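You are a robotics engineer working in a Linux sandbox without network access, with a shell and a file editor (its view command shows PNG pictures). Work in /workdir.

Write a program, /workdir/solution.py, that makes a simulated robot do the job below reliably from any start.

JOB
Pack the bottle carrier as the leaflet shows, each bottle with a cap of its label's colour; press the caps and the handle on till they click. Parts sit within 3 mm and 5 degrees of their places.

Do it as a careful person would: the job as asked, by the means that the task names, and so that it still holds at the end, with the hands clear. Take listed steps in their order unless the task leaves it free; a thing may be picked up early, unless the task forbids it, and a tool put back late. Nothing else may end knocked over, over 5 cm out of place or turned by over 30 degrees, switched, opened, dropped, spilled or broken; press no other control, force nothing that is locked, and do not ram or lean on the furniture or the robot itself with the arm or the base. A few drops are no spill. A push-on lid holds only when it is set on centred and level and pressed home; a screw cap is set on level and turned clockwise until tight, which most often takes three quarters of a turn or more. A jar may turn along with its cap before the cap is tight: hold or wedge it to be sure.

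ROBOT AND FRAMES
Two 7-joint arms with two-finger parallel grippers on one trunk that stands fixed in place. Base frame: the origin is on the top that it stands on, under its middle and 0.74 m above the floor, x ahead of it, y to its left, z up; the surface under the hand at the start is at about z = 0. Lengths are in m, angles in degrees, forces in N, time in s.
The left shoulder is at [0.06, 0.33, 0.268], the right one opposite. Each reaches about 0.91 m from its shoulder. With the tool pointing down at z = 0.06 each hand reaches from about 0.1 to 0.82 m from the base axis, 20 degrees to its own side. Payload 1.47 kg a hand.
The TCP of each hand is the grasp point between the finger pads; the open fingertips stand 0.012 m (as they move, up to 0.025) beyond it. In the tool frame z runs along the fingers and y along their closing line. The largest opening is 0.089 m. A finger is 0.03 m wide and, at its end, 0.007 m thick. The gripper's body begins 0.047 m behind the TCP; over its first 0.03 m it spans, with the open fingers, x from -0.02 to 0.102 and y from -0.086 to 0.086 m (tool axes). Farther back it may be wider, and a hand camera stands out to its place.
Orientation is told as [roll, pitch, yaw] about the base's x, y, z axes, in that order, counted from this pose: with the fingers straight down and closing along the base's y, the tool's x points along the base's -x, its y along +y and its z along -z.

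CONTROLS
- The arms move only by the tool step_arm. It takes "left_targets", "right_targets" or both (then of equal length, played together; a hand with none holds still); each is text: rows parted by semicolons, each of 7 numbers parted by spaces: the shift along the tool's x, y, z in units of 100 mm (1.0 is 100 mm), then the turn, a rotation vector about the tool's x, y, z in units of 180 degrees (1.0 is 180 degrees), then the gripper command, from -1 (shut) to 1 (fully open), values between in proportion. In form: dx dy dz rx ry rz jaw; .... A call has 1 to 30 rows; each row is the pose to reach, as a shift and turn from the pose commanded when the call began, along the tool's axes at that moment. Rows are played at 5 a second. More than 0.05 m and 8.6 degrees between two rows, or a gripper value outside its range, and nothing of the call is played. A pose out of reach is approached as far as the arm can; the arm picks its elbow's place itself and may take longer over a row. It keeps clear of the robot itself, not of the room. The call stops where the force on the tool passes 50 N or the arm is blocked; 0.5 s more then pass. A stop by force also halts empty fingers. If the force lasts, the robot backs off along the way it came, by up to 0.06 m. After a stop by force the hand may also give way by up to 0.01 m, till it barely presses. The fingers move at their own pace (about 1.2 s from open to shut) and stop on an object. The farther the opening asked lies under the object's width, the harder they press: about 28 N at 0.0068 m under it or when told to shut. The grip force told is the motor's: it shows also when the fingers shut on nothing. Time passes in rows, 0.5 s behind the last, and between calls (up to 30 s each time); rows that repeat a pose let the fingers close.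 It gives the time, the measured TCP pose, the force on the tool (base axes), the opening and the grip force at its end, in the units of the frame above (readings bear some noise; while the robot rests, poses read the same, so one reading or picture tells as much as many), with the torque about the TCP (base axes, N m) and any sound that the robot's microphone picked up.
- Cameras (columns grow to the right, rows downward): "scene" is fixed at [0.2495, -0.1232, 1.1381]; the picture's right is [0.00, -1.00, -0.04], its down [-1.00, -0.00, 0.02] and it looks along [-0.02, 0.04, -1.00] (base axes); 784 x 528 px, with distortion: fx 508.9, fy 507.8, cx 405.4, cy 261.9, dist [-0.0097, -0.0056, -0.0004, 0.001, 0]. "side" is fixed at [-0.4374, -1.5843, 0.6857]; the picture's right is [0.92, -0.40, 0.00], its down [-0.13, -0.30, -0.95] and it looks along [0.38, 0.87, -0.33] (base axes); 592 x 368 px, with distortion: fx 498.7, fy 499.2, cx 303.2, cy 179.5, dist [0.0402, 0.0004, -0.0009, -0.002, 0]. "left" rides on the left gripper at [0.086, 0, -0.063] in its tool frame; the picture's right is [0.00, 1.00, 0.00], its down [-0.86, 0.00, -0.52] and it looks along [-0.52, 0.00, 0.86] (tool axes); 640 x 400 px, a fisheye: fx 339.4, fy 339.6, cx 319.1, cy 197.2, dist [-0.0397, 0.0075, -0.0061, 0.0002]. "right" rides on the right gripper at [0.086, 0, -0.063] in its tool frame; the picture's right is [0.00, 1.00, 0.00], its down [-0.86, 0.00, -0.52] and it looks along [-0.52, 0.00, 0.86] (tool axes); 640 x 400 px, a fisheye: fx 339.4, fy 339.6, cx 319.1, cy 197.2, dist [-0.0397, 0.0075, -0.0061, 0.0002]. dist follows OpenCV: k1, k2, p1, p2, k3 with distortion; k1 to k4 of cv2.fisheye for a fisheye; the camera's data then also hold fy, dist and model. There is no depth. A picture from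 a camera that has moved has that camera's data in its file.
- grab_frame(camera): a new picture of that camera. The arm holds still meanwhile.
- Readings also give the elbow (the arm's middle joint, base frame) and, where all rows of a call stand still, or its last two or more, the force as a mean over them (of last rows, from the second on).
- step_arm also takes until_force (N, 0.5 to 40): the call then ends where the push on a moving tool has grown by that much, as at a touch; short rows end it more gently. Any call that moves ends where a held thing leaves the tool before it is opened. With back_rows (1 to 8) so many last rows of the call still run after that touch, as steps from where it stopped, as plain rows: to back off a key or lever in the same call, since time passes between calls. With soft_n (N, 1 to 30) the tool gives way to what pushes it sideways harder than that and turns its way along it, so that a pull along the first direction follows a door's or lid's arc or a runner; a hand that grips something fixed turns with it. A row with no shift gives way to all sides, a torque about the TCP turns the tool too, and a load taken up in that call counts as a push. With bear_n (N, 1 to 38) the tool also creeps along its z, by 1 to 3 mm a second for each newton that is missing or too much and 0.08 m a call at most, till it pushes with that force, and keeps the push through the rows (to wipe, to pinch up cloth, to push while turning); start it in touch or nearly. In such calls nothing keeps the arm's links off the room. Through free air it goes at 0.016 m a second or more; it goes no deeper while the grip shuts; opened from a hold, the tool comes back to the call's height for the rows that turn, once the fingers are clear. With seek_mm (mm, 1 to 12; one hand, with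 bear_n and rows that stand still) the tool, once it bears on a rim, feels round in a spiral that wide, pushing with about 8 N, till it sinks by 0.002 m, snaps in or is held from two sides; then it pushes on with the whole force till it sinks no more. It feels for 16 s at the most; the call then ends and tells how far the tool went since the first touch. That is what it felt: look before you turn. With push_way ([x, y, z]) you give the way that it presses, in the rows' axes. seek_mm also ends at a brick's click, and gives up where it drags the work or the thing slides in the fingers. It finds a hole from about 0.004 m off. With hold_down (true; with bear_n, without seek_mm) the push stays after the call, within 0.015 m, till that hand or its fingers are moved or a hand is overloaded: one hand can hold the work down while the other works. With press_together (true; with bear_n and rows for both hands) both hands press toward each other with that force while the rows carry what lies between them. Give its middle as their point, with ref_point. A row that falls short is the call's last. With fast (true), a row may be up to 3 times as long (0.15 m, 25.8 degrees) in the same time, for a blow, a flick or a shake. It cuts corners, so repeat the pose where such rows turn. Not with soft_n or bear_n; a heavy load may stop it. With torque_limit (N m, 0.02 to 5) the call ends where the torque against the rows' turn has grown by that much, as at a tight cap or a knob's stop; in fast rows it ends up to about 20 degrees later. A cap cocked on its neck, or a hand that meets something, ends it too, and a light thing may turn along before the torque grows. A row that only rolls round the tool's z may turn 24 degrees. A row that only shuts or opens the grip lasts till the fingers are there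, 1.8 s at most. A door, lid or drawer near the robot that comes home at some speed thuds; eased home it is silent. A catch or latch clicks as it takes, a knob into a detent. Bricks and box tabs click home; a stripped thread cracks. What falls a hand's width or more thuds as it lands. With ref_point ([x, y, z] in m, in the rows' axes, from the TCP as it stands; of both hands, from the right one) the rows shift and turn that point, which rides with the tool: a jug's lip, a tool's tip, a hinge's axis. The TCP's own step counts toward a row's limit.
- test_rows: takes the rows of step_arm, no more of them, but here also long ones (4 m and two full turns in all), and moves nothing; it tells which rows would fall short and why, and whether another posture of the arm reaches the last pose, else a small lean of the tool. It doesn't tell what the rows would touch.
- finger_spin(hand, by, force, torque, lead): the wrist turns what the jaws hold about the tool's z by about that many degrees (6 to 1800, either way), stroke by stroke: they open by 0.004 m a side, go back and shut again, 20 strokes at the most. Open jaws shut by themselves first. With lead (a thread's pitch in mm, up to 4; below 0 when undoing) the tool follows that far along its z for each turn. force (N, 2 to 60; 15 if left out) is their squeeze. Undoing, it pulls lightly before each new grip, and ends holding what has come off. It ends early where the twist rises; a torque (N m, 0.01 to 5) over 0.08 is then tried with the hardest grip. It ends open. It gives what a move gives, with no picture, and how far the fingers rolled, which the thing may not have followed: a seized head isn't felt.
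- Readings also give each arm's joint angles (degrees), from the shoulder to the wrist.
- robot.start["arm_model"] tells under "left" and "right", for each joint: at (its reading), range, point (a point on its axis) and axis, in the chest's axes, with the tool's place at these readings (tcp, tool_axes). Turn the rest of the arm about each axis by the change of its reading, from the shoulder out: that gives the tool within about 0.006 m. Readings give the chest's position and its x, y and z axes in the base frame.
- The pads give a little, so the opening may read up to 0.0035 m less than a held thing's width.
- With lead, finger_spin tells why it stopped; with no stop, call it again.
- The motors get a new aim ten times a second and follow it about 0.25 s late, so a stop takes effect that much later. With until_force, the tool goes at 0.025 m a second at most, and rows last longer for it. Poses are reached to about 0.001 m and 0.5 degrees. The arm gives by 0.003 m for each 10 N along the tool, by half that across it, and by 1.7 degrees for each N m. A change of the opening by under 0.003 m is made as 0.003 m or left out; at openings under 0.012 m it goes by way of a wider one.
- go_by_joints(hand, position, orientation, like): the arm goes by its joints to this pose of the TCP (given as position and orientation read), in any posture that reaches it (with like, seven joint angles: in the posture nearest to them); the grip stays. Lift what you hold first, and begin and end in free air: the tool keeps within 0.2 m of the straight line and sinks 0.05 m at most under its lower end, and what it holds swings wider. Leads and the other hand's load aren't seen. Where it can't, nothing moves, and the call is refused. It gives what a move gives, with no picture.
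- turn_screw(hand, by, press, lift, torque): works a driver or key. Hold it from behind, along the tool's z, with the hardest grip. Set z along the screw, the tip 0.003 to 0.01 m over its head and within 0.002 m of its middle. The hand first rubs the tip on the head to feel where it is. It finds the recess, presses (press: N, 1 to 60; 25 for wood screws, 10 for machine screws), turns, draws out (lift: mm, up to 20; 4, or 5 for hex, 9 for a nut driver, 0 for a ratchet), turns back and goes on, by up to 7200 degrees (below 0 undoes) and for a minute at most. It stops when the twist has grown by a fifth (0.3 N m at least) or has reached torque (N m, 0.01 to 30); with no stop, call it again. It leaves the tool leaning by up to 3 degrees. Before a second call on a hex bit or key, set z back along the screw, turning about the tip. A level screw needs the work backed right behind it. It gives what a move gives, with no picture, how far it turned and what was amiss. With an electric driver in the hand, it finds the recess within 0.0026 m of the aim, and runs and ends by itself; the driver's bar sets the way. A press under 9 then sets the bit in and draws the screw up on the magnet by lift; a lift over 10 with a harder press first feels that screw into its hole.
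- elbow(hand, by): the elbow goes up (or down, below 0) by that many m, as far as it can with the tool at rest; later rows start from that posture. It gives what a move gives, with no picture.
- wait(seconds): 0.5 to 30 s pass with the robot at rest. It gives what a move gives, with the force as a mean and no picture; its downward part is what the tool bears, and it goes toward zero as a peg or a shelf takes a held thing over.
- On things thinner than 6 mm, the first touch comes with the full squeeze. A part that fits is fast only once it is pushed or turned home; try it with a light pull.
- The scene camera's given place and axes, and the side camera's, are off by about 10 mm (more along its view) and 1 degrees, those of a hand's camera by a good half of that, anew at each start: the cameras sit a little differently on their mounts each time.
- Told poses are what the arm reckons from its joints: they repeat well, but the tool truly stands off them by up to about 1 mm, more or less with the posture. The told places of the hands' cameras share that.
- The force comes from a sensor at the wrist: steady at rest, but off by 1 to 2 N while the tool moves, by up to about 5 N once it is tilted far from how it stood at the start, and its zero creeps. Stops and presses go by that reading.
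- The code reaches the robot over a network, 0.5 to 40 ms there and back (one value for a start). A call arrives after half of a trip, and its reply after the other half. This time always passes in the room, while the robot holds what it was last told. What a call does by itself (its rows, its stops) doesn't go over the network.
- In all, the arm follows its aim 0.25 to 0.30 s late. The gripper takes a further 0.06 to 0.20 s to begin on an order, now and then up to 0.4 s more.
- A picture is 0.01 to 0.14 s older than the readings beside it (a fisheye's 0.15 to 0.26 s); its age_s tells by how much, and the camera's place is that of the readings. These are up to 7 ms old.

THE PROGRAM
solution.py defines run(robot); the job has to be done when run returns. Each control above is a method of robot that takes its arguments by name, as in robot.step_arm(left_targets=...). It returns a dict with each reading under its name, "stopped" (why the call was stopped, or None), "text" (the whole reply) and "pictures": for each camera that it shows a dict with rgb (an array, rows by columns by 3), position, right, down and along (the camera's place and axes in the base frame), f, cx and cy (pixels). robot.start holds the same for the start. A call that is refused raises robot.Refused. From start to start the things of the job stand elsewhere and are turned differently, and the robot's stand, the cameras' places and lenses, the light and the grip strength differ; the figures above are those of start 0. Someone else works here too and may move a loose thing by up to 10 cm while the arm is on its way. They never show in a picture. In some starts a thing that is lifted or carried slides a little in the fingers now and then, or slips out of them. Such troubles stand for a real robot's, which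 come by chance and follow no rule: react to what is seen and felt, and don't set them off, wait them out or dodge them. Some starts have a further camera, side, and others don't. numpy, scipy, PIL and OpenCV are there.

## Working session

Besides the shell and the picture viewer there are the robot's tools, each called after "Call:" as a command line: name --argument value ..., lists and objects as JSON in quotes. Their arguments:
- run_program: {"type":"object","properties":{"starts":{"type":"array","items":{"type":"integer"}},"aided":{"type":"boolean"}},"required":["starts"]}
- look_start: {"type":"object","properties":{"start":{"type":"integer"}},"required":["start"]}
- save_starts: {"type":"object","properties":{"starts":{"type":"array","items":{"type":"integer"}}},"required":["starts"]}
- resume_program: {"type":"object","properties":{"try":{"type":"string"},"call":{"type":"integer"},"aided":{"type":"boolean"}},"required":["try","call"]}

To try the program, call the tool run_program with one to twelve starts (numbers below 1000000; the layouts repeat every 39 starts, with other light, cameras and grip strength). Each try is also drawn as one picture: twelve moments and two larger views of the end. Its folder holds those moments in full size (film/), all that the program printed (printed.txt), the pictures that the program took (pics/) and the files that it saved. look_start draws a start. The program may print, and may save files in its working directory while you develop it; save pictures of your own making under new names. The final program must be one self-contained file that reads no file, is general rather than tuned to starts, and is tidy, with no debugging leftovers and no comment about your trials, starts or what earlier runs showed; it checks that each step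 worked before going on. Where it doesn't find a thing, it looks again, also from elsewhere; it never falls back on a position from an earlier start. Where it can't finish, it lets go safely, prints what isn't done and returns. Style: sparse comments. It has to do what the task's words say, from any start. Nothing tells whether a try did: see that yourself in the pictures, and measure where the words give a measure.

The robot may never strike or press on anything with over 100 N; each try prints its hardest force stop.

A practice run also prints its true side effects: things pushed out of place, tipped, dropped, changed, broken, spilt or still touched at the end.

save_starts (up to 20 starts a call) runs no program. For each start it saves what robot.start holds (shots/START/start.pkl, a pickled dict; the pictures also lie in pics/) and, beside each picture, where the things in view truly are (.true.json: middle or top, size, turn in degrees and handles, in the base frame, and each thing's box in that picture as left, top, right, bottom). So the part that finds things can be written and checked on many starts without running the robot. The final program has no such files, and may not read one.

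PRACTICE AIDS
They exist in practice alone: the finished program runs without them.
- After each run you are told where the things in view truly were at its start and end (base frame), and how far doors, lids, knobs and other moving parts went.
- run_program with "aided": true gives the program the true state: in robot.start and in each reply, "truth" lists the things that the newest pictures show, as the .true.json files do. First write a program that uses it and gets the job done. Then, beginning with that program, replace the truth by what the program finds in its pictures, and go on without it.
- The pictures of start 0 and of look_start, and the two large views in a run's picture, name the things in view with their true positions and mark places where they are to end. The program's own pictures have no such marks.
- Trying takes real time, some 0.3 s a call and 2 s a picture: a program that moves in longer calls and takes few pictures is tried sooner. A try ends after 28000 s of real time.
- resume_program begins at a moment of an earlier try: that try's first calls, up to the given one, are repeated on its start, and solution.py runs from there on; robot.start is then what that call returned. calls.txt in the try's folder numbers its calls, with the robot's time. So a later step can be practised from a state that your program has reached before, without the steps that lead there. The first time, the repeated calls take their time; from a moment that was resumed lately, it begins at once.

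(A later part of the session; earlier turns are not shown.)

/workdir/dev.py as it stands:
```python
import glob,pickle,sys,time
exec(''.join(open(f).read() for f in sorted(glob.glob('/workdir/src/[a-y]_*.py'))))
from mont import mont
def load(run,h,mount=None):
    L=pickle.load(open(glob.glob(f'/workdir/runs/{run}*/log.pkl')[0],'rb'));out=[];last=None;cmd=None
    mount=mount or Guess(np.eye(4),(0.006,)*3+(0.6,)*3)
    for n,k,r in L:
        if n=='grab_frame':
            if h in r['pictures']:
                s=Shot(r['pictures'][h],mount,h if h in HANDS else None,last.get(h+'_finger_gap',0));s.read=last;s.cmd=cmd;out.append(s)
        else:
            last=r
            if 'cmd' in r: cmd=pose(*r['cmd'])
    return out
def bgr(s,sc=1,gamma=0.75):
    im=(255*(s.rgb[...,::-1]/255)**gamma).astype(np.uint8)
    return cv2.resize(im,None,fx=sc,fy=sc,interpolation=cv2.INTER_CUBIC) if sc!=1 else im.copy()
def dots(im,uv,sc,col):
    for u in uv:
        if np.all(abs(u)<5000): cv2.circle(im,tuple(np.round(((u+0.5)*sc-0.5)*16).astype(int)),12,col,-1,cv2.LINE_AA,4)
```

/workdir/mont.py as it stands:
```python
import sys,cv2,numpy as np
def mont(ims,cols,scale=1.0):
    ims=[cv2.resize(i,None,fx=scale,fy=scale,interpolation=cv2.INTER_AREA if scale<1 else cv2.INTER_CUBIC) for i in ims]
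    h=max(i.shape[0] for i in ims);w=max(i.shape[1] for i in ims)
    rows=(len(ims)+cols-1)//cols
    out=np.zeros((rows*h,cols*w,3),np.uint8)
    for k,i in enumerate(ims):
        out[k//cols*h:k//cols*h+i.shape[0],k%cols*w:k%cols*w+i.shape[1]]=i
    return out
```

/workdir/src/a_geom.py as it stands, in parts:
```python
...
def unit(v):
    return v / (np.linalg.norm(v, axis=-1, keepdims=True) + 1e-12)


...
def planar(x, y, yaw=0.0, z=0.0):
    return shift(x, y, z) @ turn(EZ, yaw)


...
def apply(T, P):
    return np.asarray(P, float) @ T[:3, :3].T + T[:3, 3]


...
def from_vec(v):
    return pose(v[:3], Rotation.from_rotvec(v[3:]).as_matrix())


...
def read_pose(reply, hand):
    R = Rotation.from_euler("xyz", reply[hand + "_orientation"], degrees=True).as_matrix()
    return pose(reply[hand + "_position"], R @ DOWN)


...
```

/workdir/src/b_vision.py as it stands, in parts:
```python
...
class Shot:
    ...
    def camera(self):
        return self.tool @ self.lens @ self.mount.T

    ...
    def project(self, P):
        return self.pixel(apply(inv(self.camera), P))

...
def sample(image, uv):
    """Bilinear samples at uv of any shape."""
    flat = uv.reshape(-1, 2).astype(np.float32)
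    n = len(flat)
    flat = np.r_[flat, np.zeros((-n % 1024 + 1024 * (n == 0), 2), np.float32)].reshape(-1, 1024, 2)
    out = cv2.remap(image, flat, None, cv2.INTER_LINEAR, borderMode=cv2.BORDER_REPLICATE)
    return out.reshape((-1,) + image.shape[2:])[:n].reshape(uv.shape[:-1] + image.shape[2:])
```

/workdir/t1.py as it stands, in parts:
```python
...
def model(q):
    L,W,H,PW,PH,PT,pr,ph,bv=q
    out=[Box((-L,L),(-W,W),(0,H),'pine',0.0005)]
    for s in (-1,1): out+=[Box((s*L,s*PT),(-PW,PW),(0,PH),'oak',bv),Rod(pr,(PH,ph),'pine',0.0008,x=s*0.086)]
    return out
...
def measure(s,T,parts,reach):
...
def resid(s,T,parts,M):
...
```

View /workdir/v/a.png

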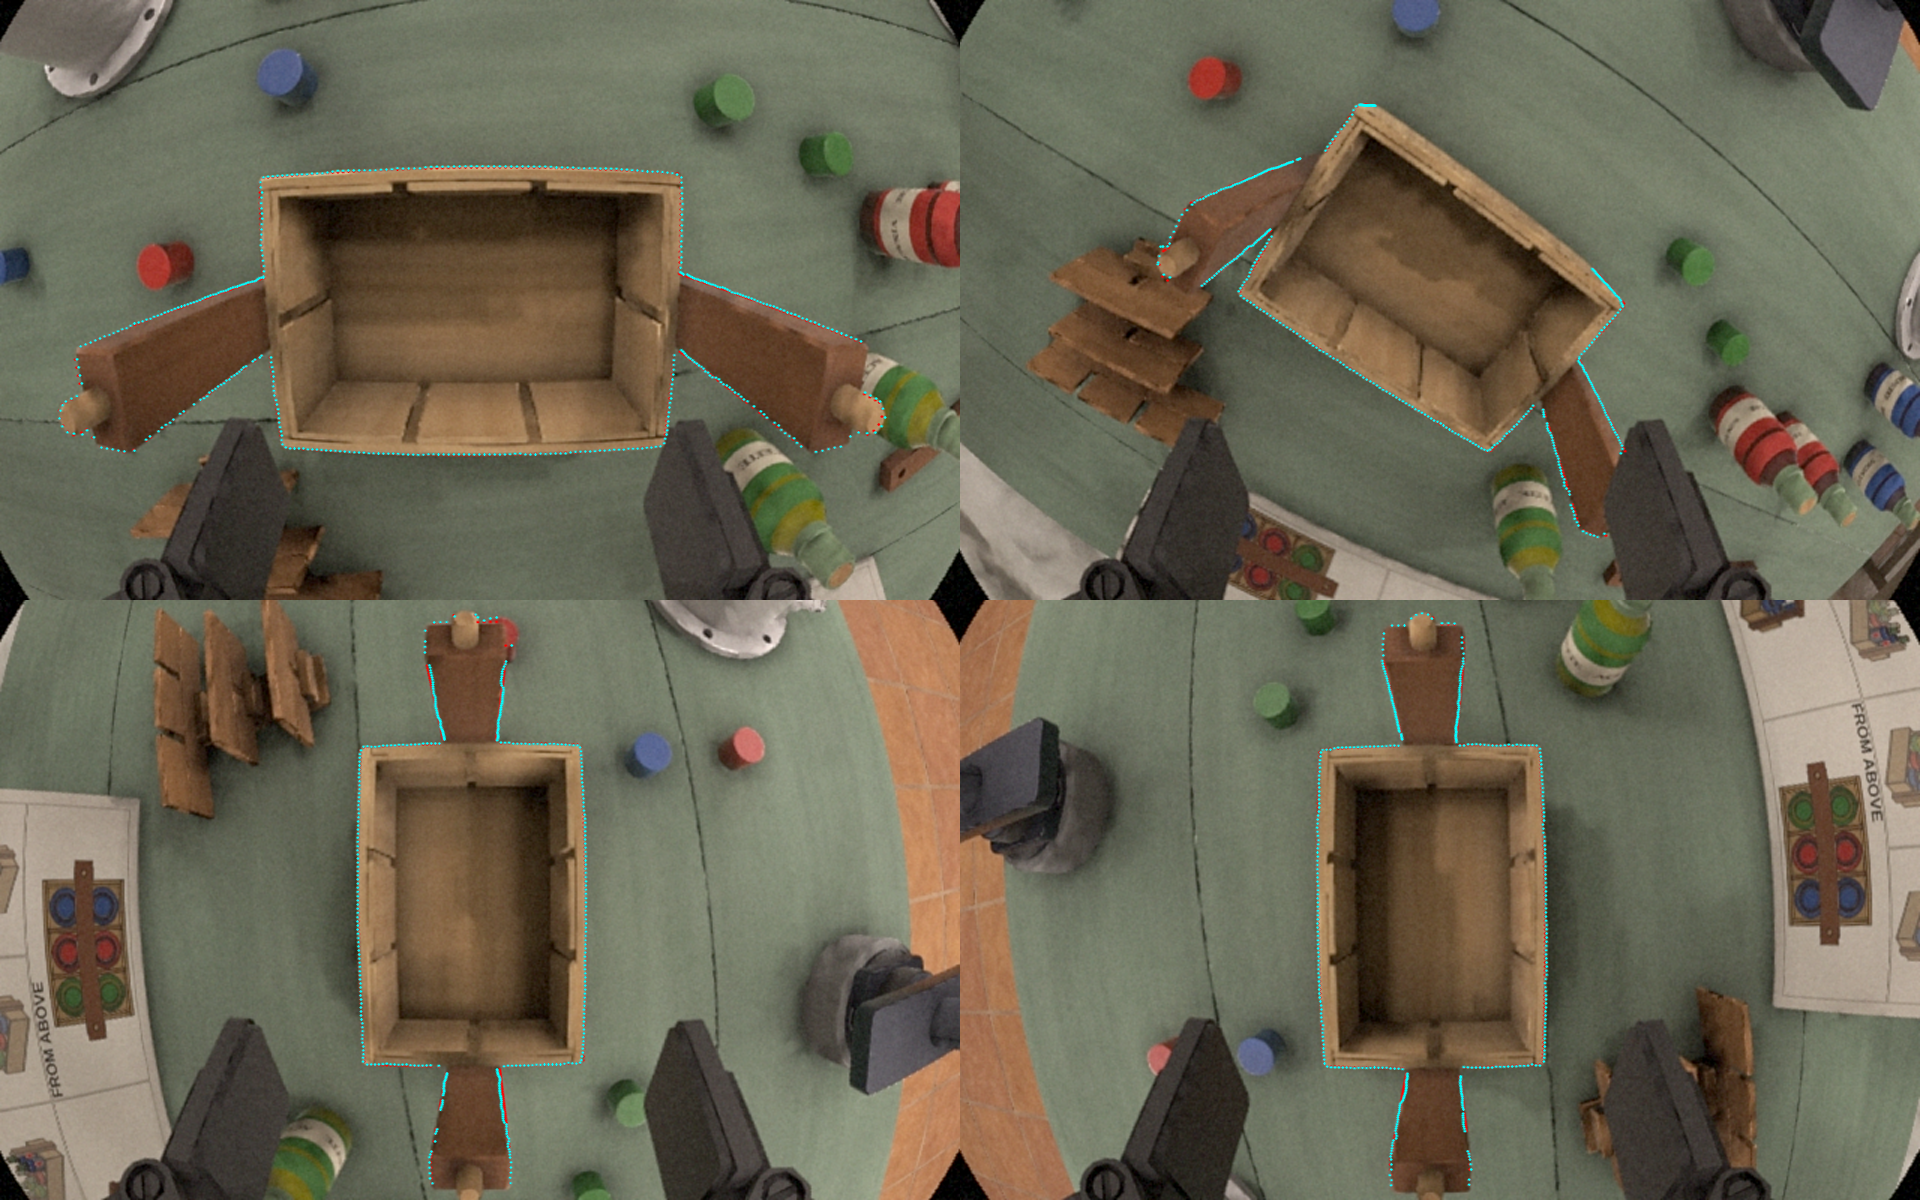

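```bash
cd /workdir; cat > t2.py <<'E'
from t1 import *
np.set_printoptions(suppress=True,precision=2,linewidth=200)
M,T,q=pickle.load(open('t1.pkl','rb'));parts=model(q)
S=load('006','right');S[0].mount.T=M
def dv(A,B):
    return np.r_[(A[:3,3]-B[:3,3])*1e3,np.degrees(Rotation.from_matrix(A[:3,:3]@B[:3,:3].T).as_rotvec())]
for s in S:
    m=measure(s,T,parts,4)
    def f(y): s.error.T=from_vec(y);return resid(s,T,parts,m)
    y=least_squares(f,np.zeros(6),loss='cauchy',f_scale=0.6,x_scale=0.001).x;r=f(y)
    print('true-cmd',dv(s.tool,s.cmd),'true-told',dv(s.tool,s.base),'true-read',dv(s.tool,read_pose(s.read,'right')),np.median(abs(r)).round(2))
E
python3 t2.py
```

```text
true-cmd [-0.85  0.05  1.1  -0.17 -0.32 -0.01] true-told [ 0.05 -0.21 -0.42 -0.06 -0.06  0.02] true-read [-1.55  0.35 -0.2  -0.13 -0.03 -0.01] 0.2
true-cmd [-0.77  0.03  1.25 -0.14 -0.3  -0.01] true-told [ 0.13 -0.3  -0.27 -0.02 -0.04  0.01] true-read [-1.47  0.33  0.05 -0.11 -0.   -0.01] 0.19
true-cmd [-0.78  0.    1.29 -0.13 -0.3  -0.01] true-told [ 0.13 -0.34 -0.23 -0.01 -0.04  0.03] true-read [-1.48  0.3   0.09 -0.1   0.   -0.01] 0.2
true-cmd [-1.12 -0.05  1.24 -0.11 -0.33 -0.01] true-told [-0.22 -0.05  0.91  0.01 -0.07  0.05] true-read [-1.72  0.35  1.14  0.01 -0.14  0.06] 0.19
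true-cmd [-1.42 -0.01  0.27 -0.11 -0.31  0.  ] true-told [-0.02 -0.05 -0.16 -0.   -0.04  0.04] true-read [-1.52  0.39  0.17 -0.08 -0.01  0.  ] 0.23
true-cmd [-1.67  0.04  0.26 -0.13 -0.3   0.01] true-told [ 0.01 -0.   -0.17 -0.01 -0.02  0.04] true-read [-1.47  0.44  0.16 -0.09  0.    0.  ] 0.21
true-cmd [-0.79  0.96  0.31 -0.23 -0.25 -0.04] true-told [-0.19  0.31 -0.11 -0.12  0.01 -0.01] true-read [-1.49  0.46  0.21 -0.11 -0.07 -0.07] 0.2
true-cmd [-1.03  0.72  0.31 -0.16 -0.25 -0.02] true-told [-0.15  0.06 -0.23 -0.06  0.03  0.01] true-read [-1.43  0.32  0.11 -0.12  0.05 -0.02] 0.2
true-cmd [-0.73  0.69  0.3  -0.14 -0.24 -0.01] true-told [-0.05  0.03 -0.24 -0.03  0.03  0.02] true-read [-1.43  0.29  0.1  -0.1   0.05 -0.01] 0.18
true-cmd [-1.45  0.87  0.17 -0.08 -0.32  0.03] true-told [-0.08  0.   -0.17  0.03 -0.04  0.05] true-read [-1.55  0.17  0.17 -0.04 -0.02  0.03] 0.2
true-cmd [-1.1   0.84  0.21 -0.07 -0.28  0.02] true-told [-0.02 -0.03 -0.13  0.03 -0.    0.04] true-read [-1.5   0.14  0.21 -0.03  0.02  0.02] 0.2
true-cmd [-1.1   0.57  0.17 -0.1  -0.28  0.01] true-told [-0.02 -0.   -0.16  0.   -0.01  0.04] true-read [-1.5   0.17  0.27 -0.06  0.01  0.01] 0.18
true-cmd [-1.12  0.23  0.14 -0.09 -0.3   0.02] true-told [-0.03 -0.04 -0.19  0.01 -0.03  0.04] true-read [-1.52  0.13  0.24 -0.06 -0.    0.02] 0.2
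true-cmd [-1.09 -0.03  0.18 -0.09 -0.29  0.01] true-told [-0.01 -0.   -0.16  0.01 -0.01  0.03] true-read [-1.49  0.17  0.28 -0.05  0.01  0.01] 0.2
true-cmd [-1.11 -0.12  0.2  -0.05 -0.29 -0.13] true-told [-0.03 -0.09 -0.14  0.05 -0.02  0.05] true-read [-1.51  0.08  0.3  -0.01  0.01  0.02] 0.21
true-cmd [-1.11  0.01  0.15 -0.12 -0.29 -0.29] true-told [-0.03  0.04 -0.19 -0.02 -0.02  0.03] true-read [-1.51  0.21  0.25 -0.09  0.    0.01] 0.21
true-cmd [-1.02  0.25  0.01 -0.1   0.23  0.03] true-told [ 0.19  0.29 -0.22 -0.12  0.01 -0.  ] true-read [-1.52  0.45  0.11 -0.13  0.03 -0.02] 0.15
true-cmd [-0.98  0.25  0.07 -0.26  0.23  0.01] true-told [ 0.2   0.3  -0.07 -0.12  0.02 -0.03] true-read [-1.48  0.45  0.17 -0.13  0.03 -0.04] 0.17
true-cmd [-0.99  0.31  0.1  -0.41  0.23  0.01] true-told [ 0.2   0.35 -0.04 -0.12  0.02 -0.03] true-read [-1.49  0.51  0.2  -0.13  0.03 -0.04] 0.16
true-cmd [-1.04 -0.02  0.03  0.05  0.09  0.06] true-told [-0.06  0.05 -0.19 -0.01  0.02  0.03] true-read [-1.44  0.28  0.23 -0.07 -0.04  0.02] 0.19
true-cmd [-1.62  0.55  0.27 -0.02  0.09  0.03] true-told [-0.15 -0.17 -0.36 -0.08  0.01  0.01] true-read [-1.42  0.35 -0.03 -0.15 -0.05 -0.01] 0.18
true-cmd [-1.11  0.11  0.42  0.21  0.13  0.1 ] true-told [ 0.18 -0.41 -0.09  0.15  0.04  0.08] true-read [-1.31 -0.09  0.12  0.08 -0.01  0.07] 0.17
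true-cmd [-1.13  0.5   0.61  0.05  0.02  0.  ] true-told [-0.15 -0.02 -0.11 -0.   -0.06 -0.03] true-read [-1.43  0.2   0.21 -0.08 -0.12 -0.03] 0.17
true-cmd [-0.88  1.01  0.79 -0.04  0.02 -0.19] true-told [-0.06  0.14  0.3  -0.02 -0.02 -0.05] true-read [-1.57  0.55  0.34 -0.05 -0.08 -0.09] 0.16
true-cmd [-1.22 -0.05  0.71  0.13 -0.18 -0.26] true-told [-0.49  0.26  0.18 -0.   -0.12 -0.03] true-read [-1.69  0.14  0.29 -0.   -0.14 -0.05] 0.18
true-cmd [-0.95 -0.25  0.91 -0.13  0.1  -0.05] true-told [ 0.01 -0.41  0.08  0.11  0.03  0.01] true-read [-1.22 -0.65  0.44  0.05 -0.   -0.05] 0.26
true-cmd [-0.34 -0.29  0.72  0.3   0.13  0.  ] true-told [ 0.04 -0.42  0.1   0.19  0.06  0.14] true-read [-1.01 -0.47  0.15  0.19  0.06  0.05] 0.27
true-cmd [-0.41  0.85  0.55  0.04  0.19 -0.09] true-told [ 0.77 -0.01  0.07  0.01  0.11  0.02] true-read [-0.71  0.49  0.18 -0.04  0.12  0.01] 0.25
true-cmd [ 0.11  0.76  0.24 -0.08  0.32 -0.35] true-told [ 0.49  0.11 -0.56 -0.01  0.29 -0.06] true-read [-0.32  0.73  0.07  0.    0.22 -0.1 ] 0.22
true-cmd [-0.38  1.86  0.06 -0.29  0.23 -0.13] true-told [ 0.03  0.74 -0.2  -0.21  0.15  0.15] true-read [-0.5   1.3  -0.16 -0.2   0.12  0.14] 0.25
```

```bash
cd /workdir; cat >> dev.py <<'E'
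np.set_printoptions(suppress=True,precision=2,linewidth=200)
def rect(s,O,A,B,ar,br,res=0.00025,step=0.01,gamma=0.7):
    a=np.arange(ar[0],ar[1],res);b=np.arange(br[1],br[0],-res)
    P=np.array(O)+a[None,:,None]*np.array(A)+b[:,None,None]*np.array(B)
    uv=s.project(P).astype(np.float32)
    im=cv2.remap(bgr(s,1,gamma),uv[...,0],uv[...,1],cv2.INTER_CUBIC)
    if not step: return im
    ov=im.copy()
    for v in np.arange(np.ceil(ar[0]/step),ar[1]/step)*step:
        x=int(round((v-ar[0])/res));cv2.line(ov,(x,0),(x,im.shape[0]),(255,255,0),1);cv2.putText(im,'%d'%round(v*1e3),(x+1,10),0,0.35,(0,255,255))
    for v in np.arange(np.ceil(br[0]/step),br[1]/step)*step:
        y=int(round((br[1]-v)/res));cv2.line(ov,(0,y),(im.shape[1],y),(255,255,0),1);cv2.putText(im,'%d'%round(v*1e3),(0,y-1),0,0.35,(0,255,255))
    return cv2.addWeighted(im,0.75,ov,0.25,0)
E
cat > t3.py <<'E'
from t1 import *
Mr,T,q=pickle.load(open('t1.pkl','rb'));parts=model(q)
S=load('004','left');mount=S[0].mount;U=S[10:15]
x=np.zeros(6)
for reach,fs in [(16,4),(10,3),(6,1.5),(4,0.8),(3,0.6)]:
    mount.T=from_vec(x);M=[measure(s,T,parts,reach) for s in U]
    def f(y): mount.T=from_vec(y);return np.concatenate([resid(s,T,parts,m) for s,m in zip(U,M)])
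    x=least_squares(f,x,loss='cauchy',f_scale=fs,x_scale=0.001,max_nfev=8).x;r=f(x)
print(np.median(abs(r)),x[:3]*1e3,np.degrees(x[3:]));pickle.dump((mount.T,Mr),open('m13.pkl','wb'))
def side(s,p,w,h,res=0.0002):
    d=s.camera[:3,3]-[*p,0];a=unit(np.cross(EZ,d));return rect(s,[*p,0],a,EZ,(-w,w),h,res)
ims=[side(S[6],(0.267,0.151),0.035,(-0.03,0.14)),side(S[8],(0.402,0.033),0.035,(-0.03,0.14)),side(S[6],(0.165,0.319),0.035,(-0.03,0.14)),
np.vstack([rect(S[7],[0.267,0.151,0.125],EX,EY,(-0.035,0.035),(-0.035,0.035),0.0002),side(S[6],(0.225,0.096),0.035,(-0.03,0.05))])]
H=planar(0.437,0.278,103)
b=[rect(S[1],[0.437,0.278,0.016],H[:3,0],H[:3,1],(-0.14,0.14),(-0.03,0.03),0.0002),rect(S[3],[0.437,0.278,0.016],H[:3,0],H[:3,1],(-0.14,0.14),(-0.03,0.03),0.0002)]
a=mont(ims,4);b=mont(b,1);w=min(a.shape[1],b.shape[1])
cv2.imwrite('v/a.png',np.vstack([a[:,:w],b[:,:w]]))
for n,k,r in pickle.load(open('runs/004_start13/log.pkl','rb')):
    if 'truth' in r: print([t for t in r['truth'] if 'handle' in t['name']])
E
python3 t3.py; grep -l handle shots/*/pics/*.true.json | head; grep -h -o '{"name": "carrier handle[^}]*}' shots/*/pics/*.true.json | head -3
```

```text
0.3956943669191301 [-0.38 -5.63 -0.46] [-0.14  0.48 -0.38]
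```

View /workdir/v/a.png

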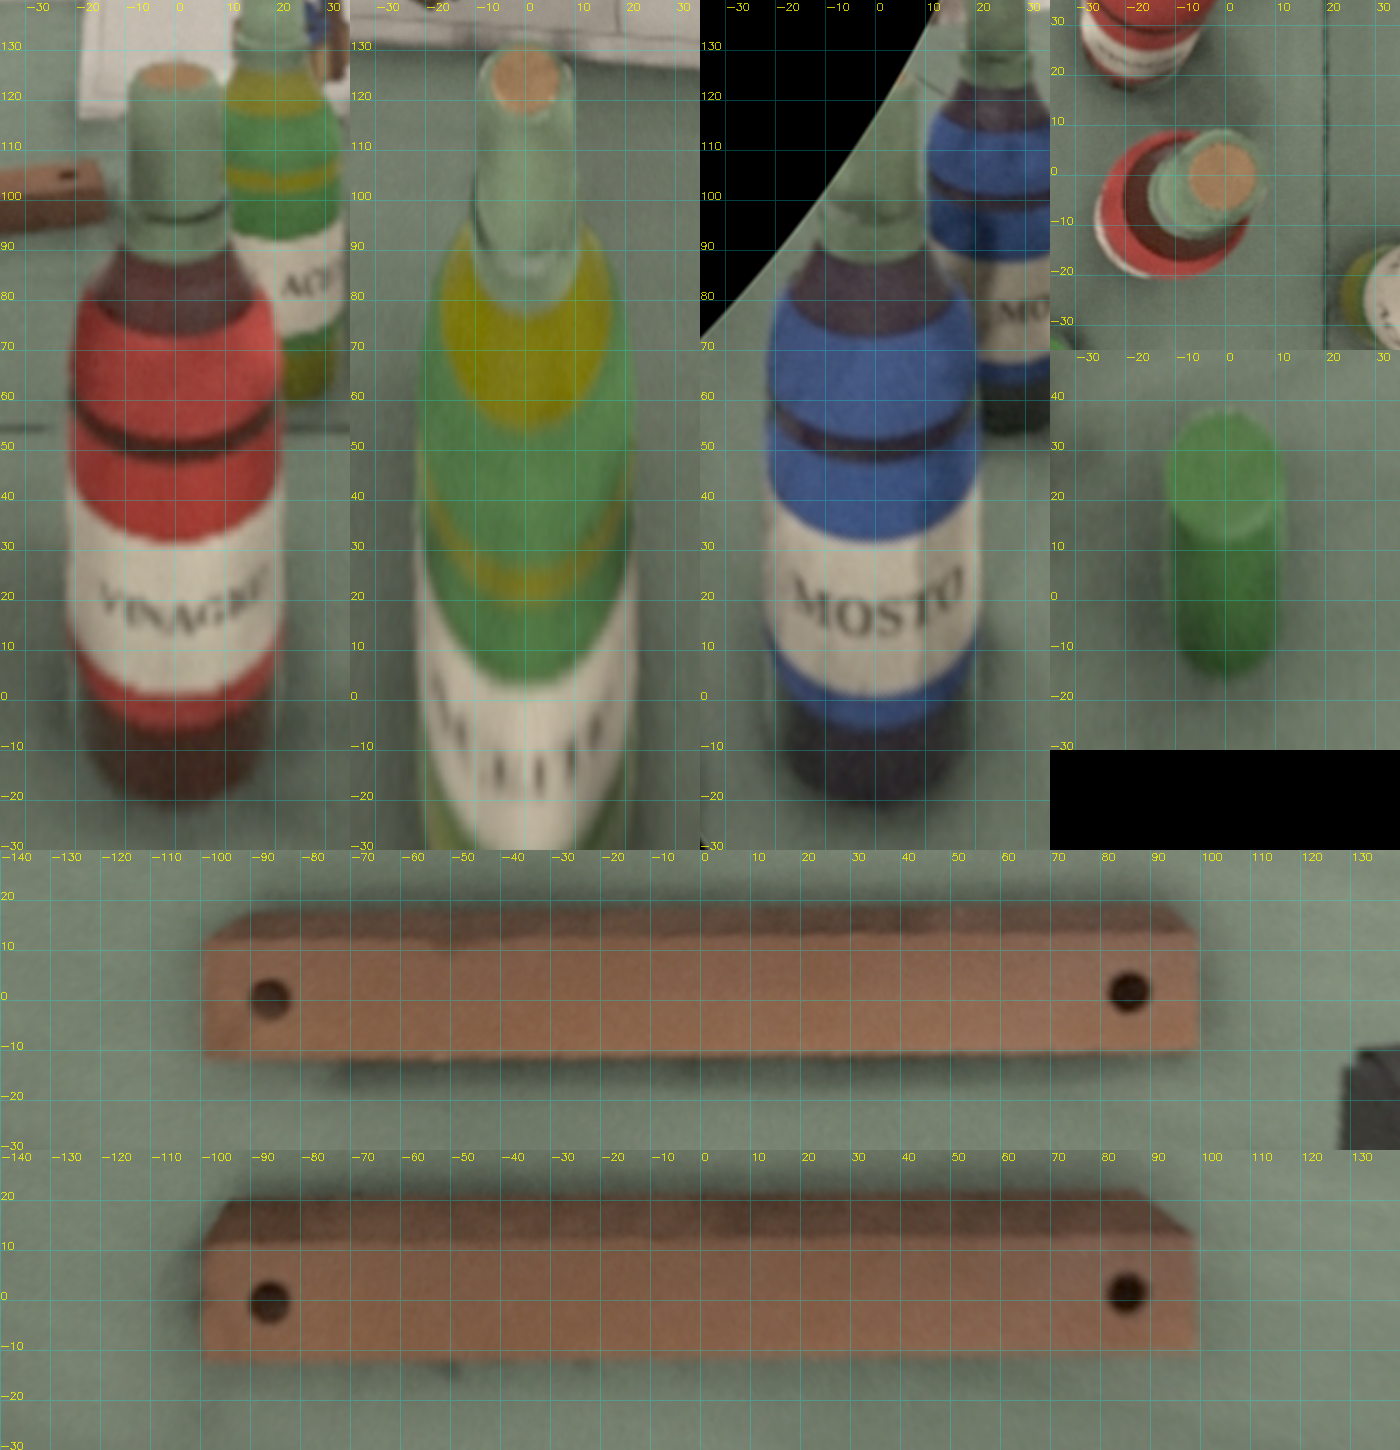

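```bash
cd /workdir; cat > t4.py <<'E'
from dev import *
Ml,Mr=pickle.load(open('m13.pkl','rb'))
S=load('004','left');S[0].mount.T=Ml
R=load('003','right');R[0].mount.T=Mr
ims=[]
for s in (S[1],S[18],S[20]):
    T=s.tool;print(s.gap)
    ims.append(rect(s,apply(T,[0.015,0,0]),T[:3,1],T[:3,2],(-0.07,0.07),(-0.035,0.035),0.0002,0.005,0.5))
s=S[1];T=s.tool
ims.append(rect(s,apply(T,[0,s.gap/2,0]),T[:3,0],T[:3,2],(-0.07,0.07),(-0.035,0.035),0.0002,0.005,0.5))
D=planar(0.416,-0.267,-83)
ims.append(rect(R[9],apply(D,[0,0,0.068]),D[:3,1],D[:3,0],(-0.084,0.084),(-0.08,0.08),0.00024))
ims.append(rect(R[9],apply(D,[0,0,0.02]),D[:3,1],D[:3,0],(-0.084,0.084),(-0.08,0.08),0.00024))
cv2.imwrite('v/a.png',np.vstack([mont(ims[:4],2)[:,:1400],mont(ims[4:],2)[:,:1400]]))
E
python3 t4.py
```

```text
0.0887
0.0447
0.0
```

View /workdir/v/a.png

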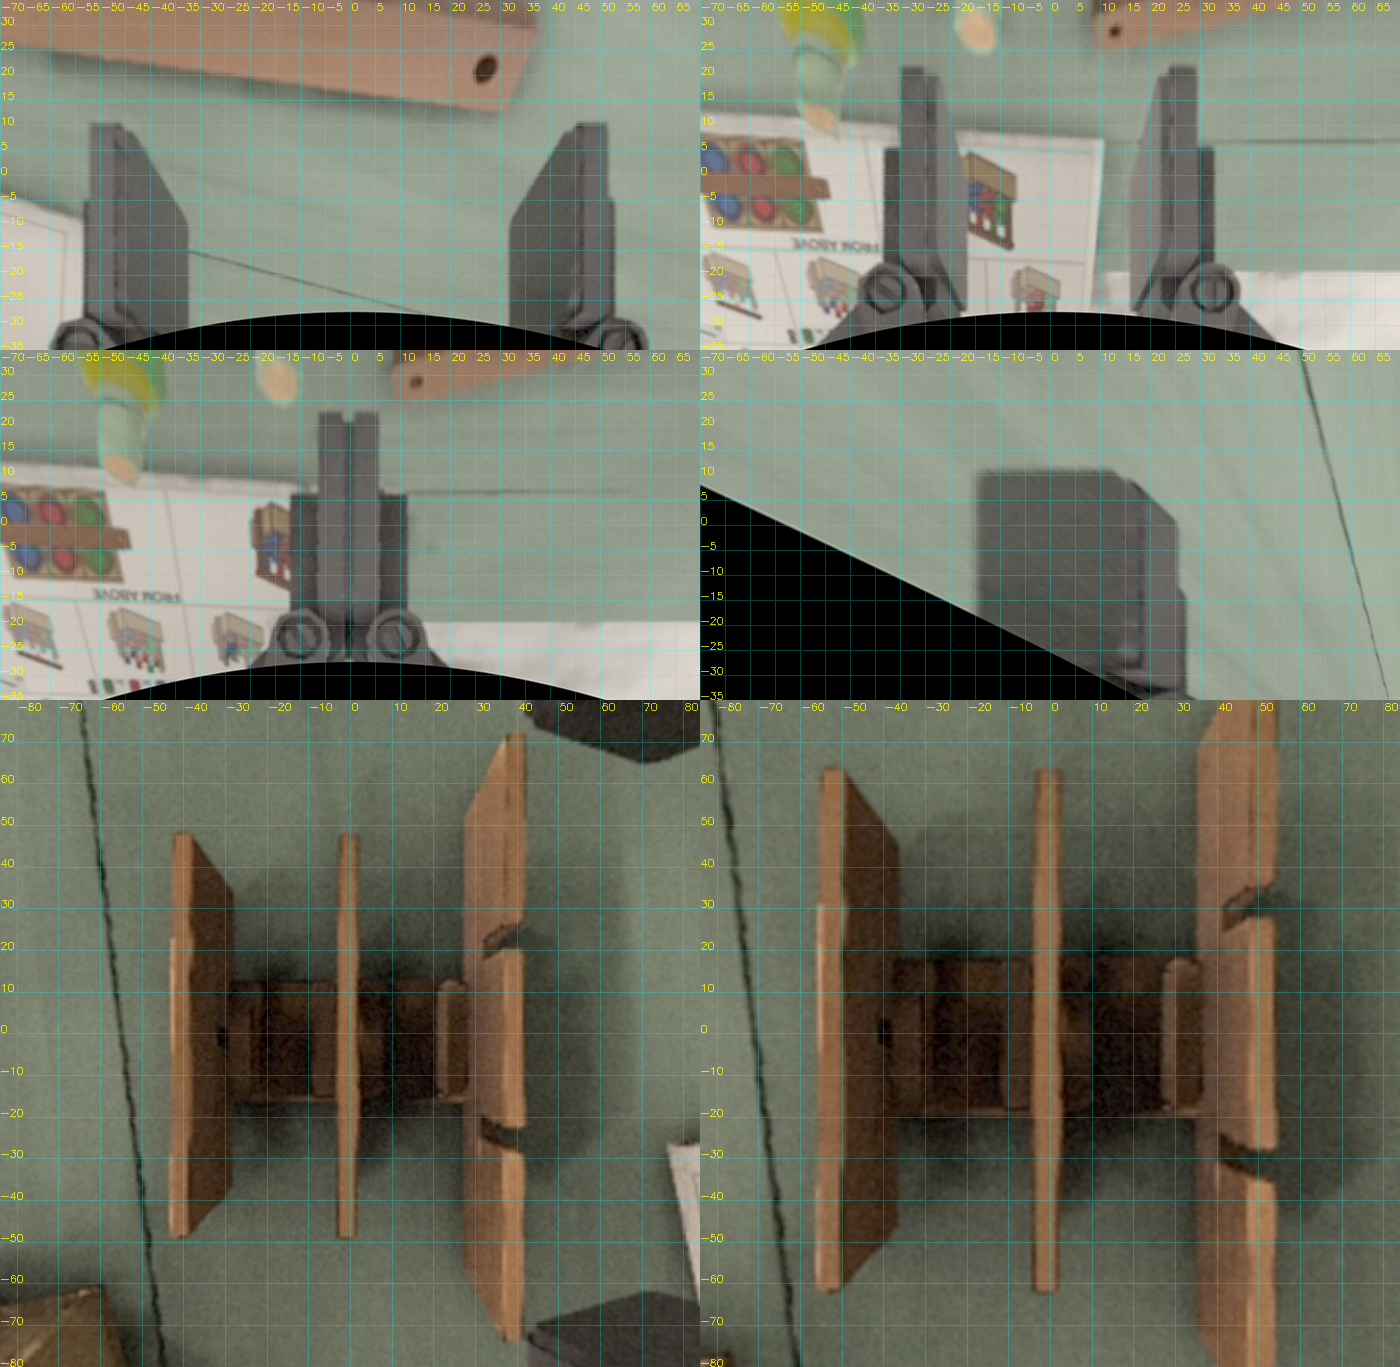

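```bash
cd /workdir; cat > t5.py <<'E'
from dev import *
def table_colour(rgb):
    v=cv2.blur(rgb,(5,5))[::4,::4].reshape(-1,3)+1
    r,b=np.log(v[:,0]/v[:,1]),np.log(v[:,2]/v[:,1])
    ok=(r<-0.02)&(r>-0.55)&(b<0)&(b>-0.6)&(v[:,1]>45)
    c=np.array([np.median(r[ok]),np.median(b[ok])])
    for w in (0.1,0.06):
        m=ok&(np.hypot(r-c[0],b-c[1])<w);c=np.array([np.median(r[m]),np.median(b[m])])
    return c,np.median(v[m,1]),m.mean()
H=np.zeros((600,700));Ls=np.zeros((600,700));rows=[]
for k in range(40):
    st=pickle.load(open(f'shots/{k}/start.pkl','rb'))
    for cam in ('scene','left','right'):
        rgb=st['pictures'][cam]['rgb'].astype(np.float32);c,g,fr=table_colour(rgb);rows.append([*c,g,fr])
        v=cv2.GaussianBlur(rgb,(0,0),1).reshape(-1,3)+6
        r,b=np.log(v[:,0]/v[:,1])-c[0],np.log(v[:,2]/v[:,1])-c[1];ok=v.max(1)>35
        i=np.clip(((1.4-b[ok])*200).astype(int),0,599);j=np.clip(((r[ok]+1.4)*200).astype(int),0,699)
        np.add.at(H,(i,j),1);np.add.at(Ls,(i,j),v[ok].max(1)/g)
rows=np.array(rows);print(np.percentile(rows,[0,5,50,95,100],axis=0))
im=cv2.applyColorMap((np.log1p(H)/np.log1p(H.max())*255).astype(np.uint8),cv2.COLORMAP_TURBO)
im2=cv2.applyColorMap(np.clip(Ls/(H+1e-6)*128,0,255).astype(np.uint8),cv2.COLORMAP_TURBO)
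for m in (im,im2):
  for v in np.arange(-1.5,2.1,0.5):
    cv2.line(m,(int((v+1.4)*200),0),(int((v+1.4)*200),600),(128,128,128));cv2.line(m,(0,int((1.4-v)*200)),(700,int((1.4-v)*200)),(128,128,128))
    cv2.putText(m,'%.1f'%v,(int((v+1.4)*200),12),0,0.4,(255,255,255));cv2.putText(m,'%.1f'%v,(0,int((1.4-v)*200)),0,0.4,(255,255,255))
cv2.imwrite('v/a.png',np.hstack([im,im2]))
Ml,Mr=pickle.load(open('m13.pkl','rb'))
S=load('004','left');S[0].mount.T=Ml;R=load('003','right');R[0].mount.T=Mr
def col(name,s,P):
    c,g,_=table_colour(s.rgb);v=sample(cv2.blur(s.rgb,(3,3)),s.project(np.array([P])))[0];w=v/g/np.exp([c[0],0,c[1]]);v=v+6
    print(name,w.round(2),'r,b',np.round([np.log(v[0]/v[1])-c[0],np.log(v[2]/v[1])-c[1]],2))
s=S[5]
for n,(x,y) in dict(red=(0.267,0.151),green=(0.365,0.121)).items():
    col(n+' label',s,[x-0.021,y,0.072]);col(n+' white',s,[x-0.021,y,0.042]);col(n+' liquid',s,[x-0.015,y,0.088]);col('neck',s,[x-0.0095,y,0.112]);col('cork',s,[x,y,0.125])
s=S[6];x,y=0.165,0.319;col('blue',s,[x-0.003,y-0.021,0.072]);col('blue liquid',s,[x-0.002,y-0.015,0.088])
col('gcap',S[7],[0.225,0.096,0.027]);col('gcap',S[5],[0.225,0.096,0.027]);col('gcap side',S[6],[0.217,0.104,0.012])
for s in (R[0],R[3],R[5]): col('bcap',s,[0.159,-0.189,0.027]);col('rcap',s,[0.242,-0.277,0.027]);col('rcap2',s,[0.088,-0.191,0.027])
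col('handle',S[1],[0.437,0.278,0.016]);col('pine',R[5],[0.279,-0.111,0.006]);col('pine',R[5],[0.327,-0.117,0.05]);col('post',R[5],[0.2695,-0.189,0.13]);col('div',R[8],[0.375,-0.29,0.05]);col('div top',R[9],[0.416,-0.267,0.068]);col('paper',R[8],[0.5,-0.17,0.02])
col('finger',S[1],apply(S[1].tool,[0.015,0.047,-0.005]));col('pad',S[1],apply(S[1].tool,[0.0,0.0444,-0.005]))
E
python3 t5.py
```

```text
[[ -0.22  -0.33  68.48   0.12]
 [ -0.16  -0.29  81.6    0.28]
 [ -0.12  -0.22  98.24   0.45]
 [ -0.06  -0.18 123.62   0.54]
 [ -0.03  -0.15 137.76   0.63]]
red label [1.77 0.46 0.49] r,b [1.25 0.06]
red white [2.16 1.79 1.87] r,b [0.18 0.05]
red liquid [0.61 0.19 0.2 ] r,b [0.99 0.09]
neck [1.12 1.18 1.03] r,b [-0.05 -0.11]
cork [1.33 0.84 0.64] r,b [ 0.44 -0.24]
green label [0.54 0.79 0.46] r,b [-0.34 -0.47]
green white [1.79 1.45 1.46] r,b [0.2  0.01]
green liquid [0.98 0.82 0.31] r,b [ 0.17 -0.84]
neck [0.85 0.9  0.78] r,b [-0.04 -0.11]
cork [1.38 0.88 0.69] r,b [ 0.43 -0.21]
blue [0.4  0.51 1.11] r,b [-0.2   0.72]
blue liquid [0.45 0.32 0.45] r,b [0.31 0.32]
gcap [0.63 1.01 0.54] r,b [-0.42 -0.54]
gcap [0.55 0.94 0.44] r,b [-0.48 -0.67]
gcap side [0.32 0.51 0.27] r,b [-0.38 -0.5 ]
bcap [0.83 0.85 1.52] r,b [-0.01  0.56]
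rcap [0.98 0.52 0.4 ] r,b [ 0.58 -0.2 ]
rcap2 [2.   0.9  1.02] r,b [0.77 0.14]
bcap [1.02 1.   1.76] r,b [0.02 0.55]
rcap [1.8  0.33 0.29] r,b [ 1.57 -0.06]
rcap2 [2.13 0.98 1.13] r,b [0.75 0.15]
bcap [0.7  0.76 1.5 ] r,b [-0.07  0.65]
rcap [1.74 0.35 0.32] r,b [ 1.48 -0.03]
rcap2 [0.81 0.79 0.79] r,b [0.03 0.02]
handle [1.16 0.66 0.56] r,b [ 0.53 -0.13]
pine [1.01 0.64 0.44] r,b [ 0.43 -0.29]
pine [1.7  1.12 0.84] r,b [ 0.4  -0.25]
post [0.8  0.42 0.28] r,b [ 0.58 -0.28]
div [1.3  0.77 0.56] r,b [ 0.49 -0.25]
div top [1.43 0.83 0.61] r,b [ 0.52 -0.26]
paper [0.74 0.72 0.71] r,b [0.04 0.02]
finger [0.43 0.36 0.42] r,b [0.16 0.14]
pad [0.34 0.31 0.33] r,b [0.12 0.09]
```

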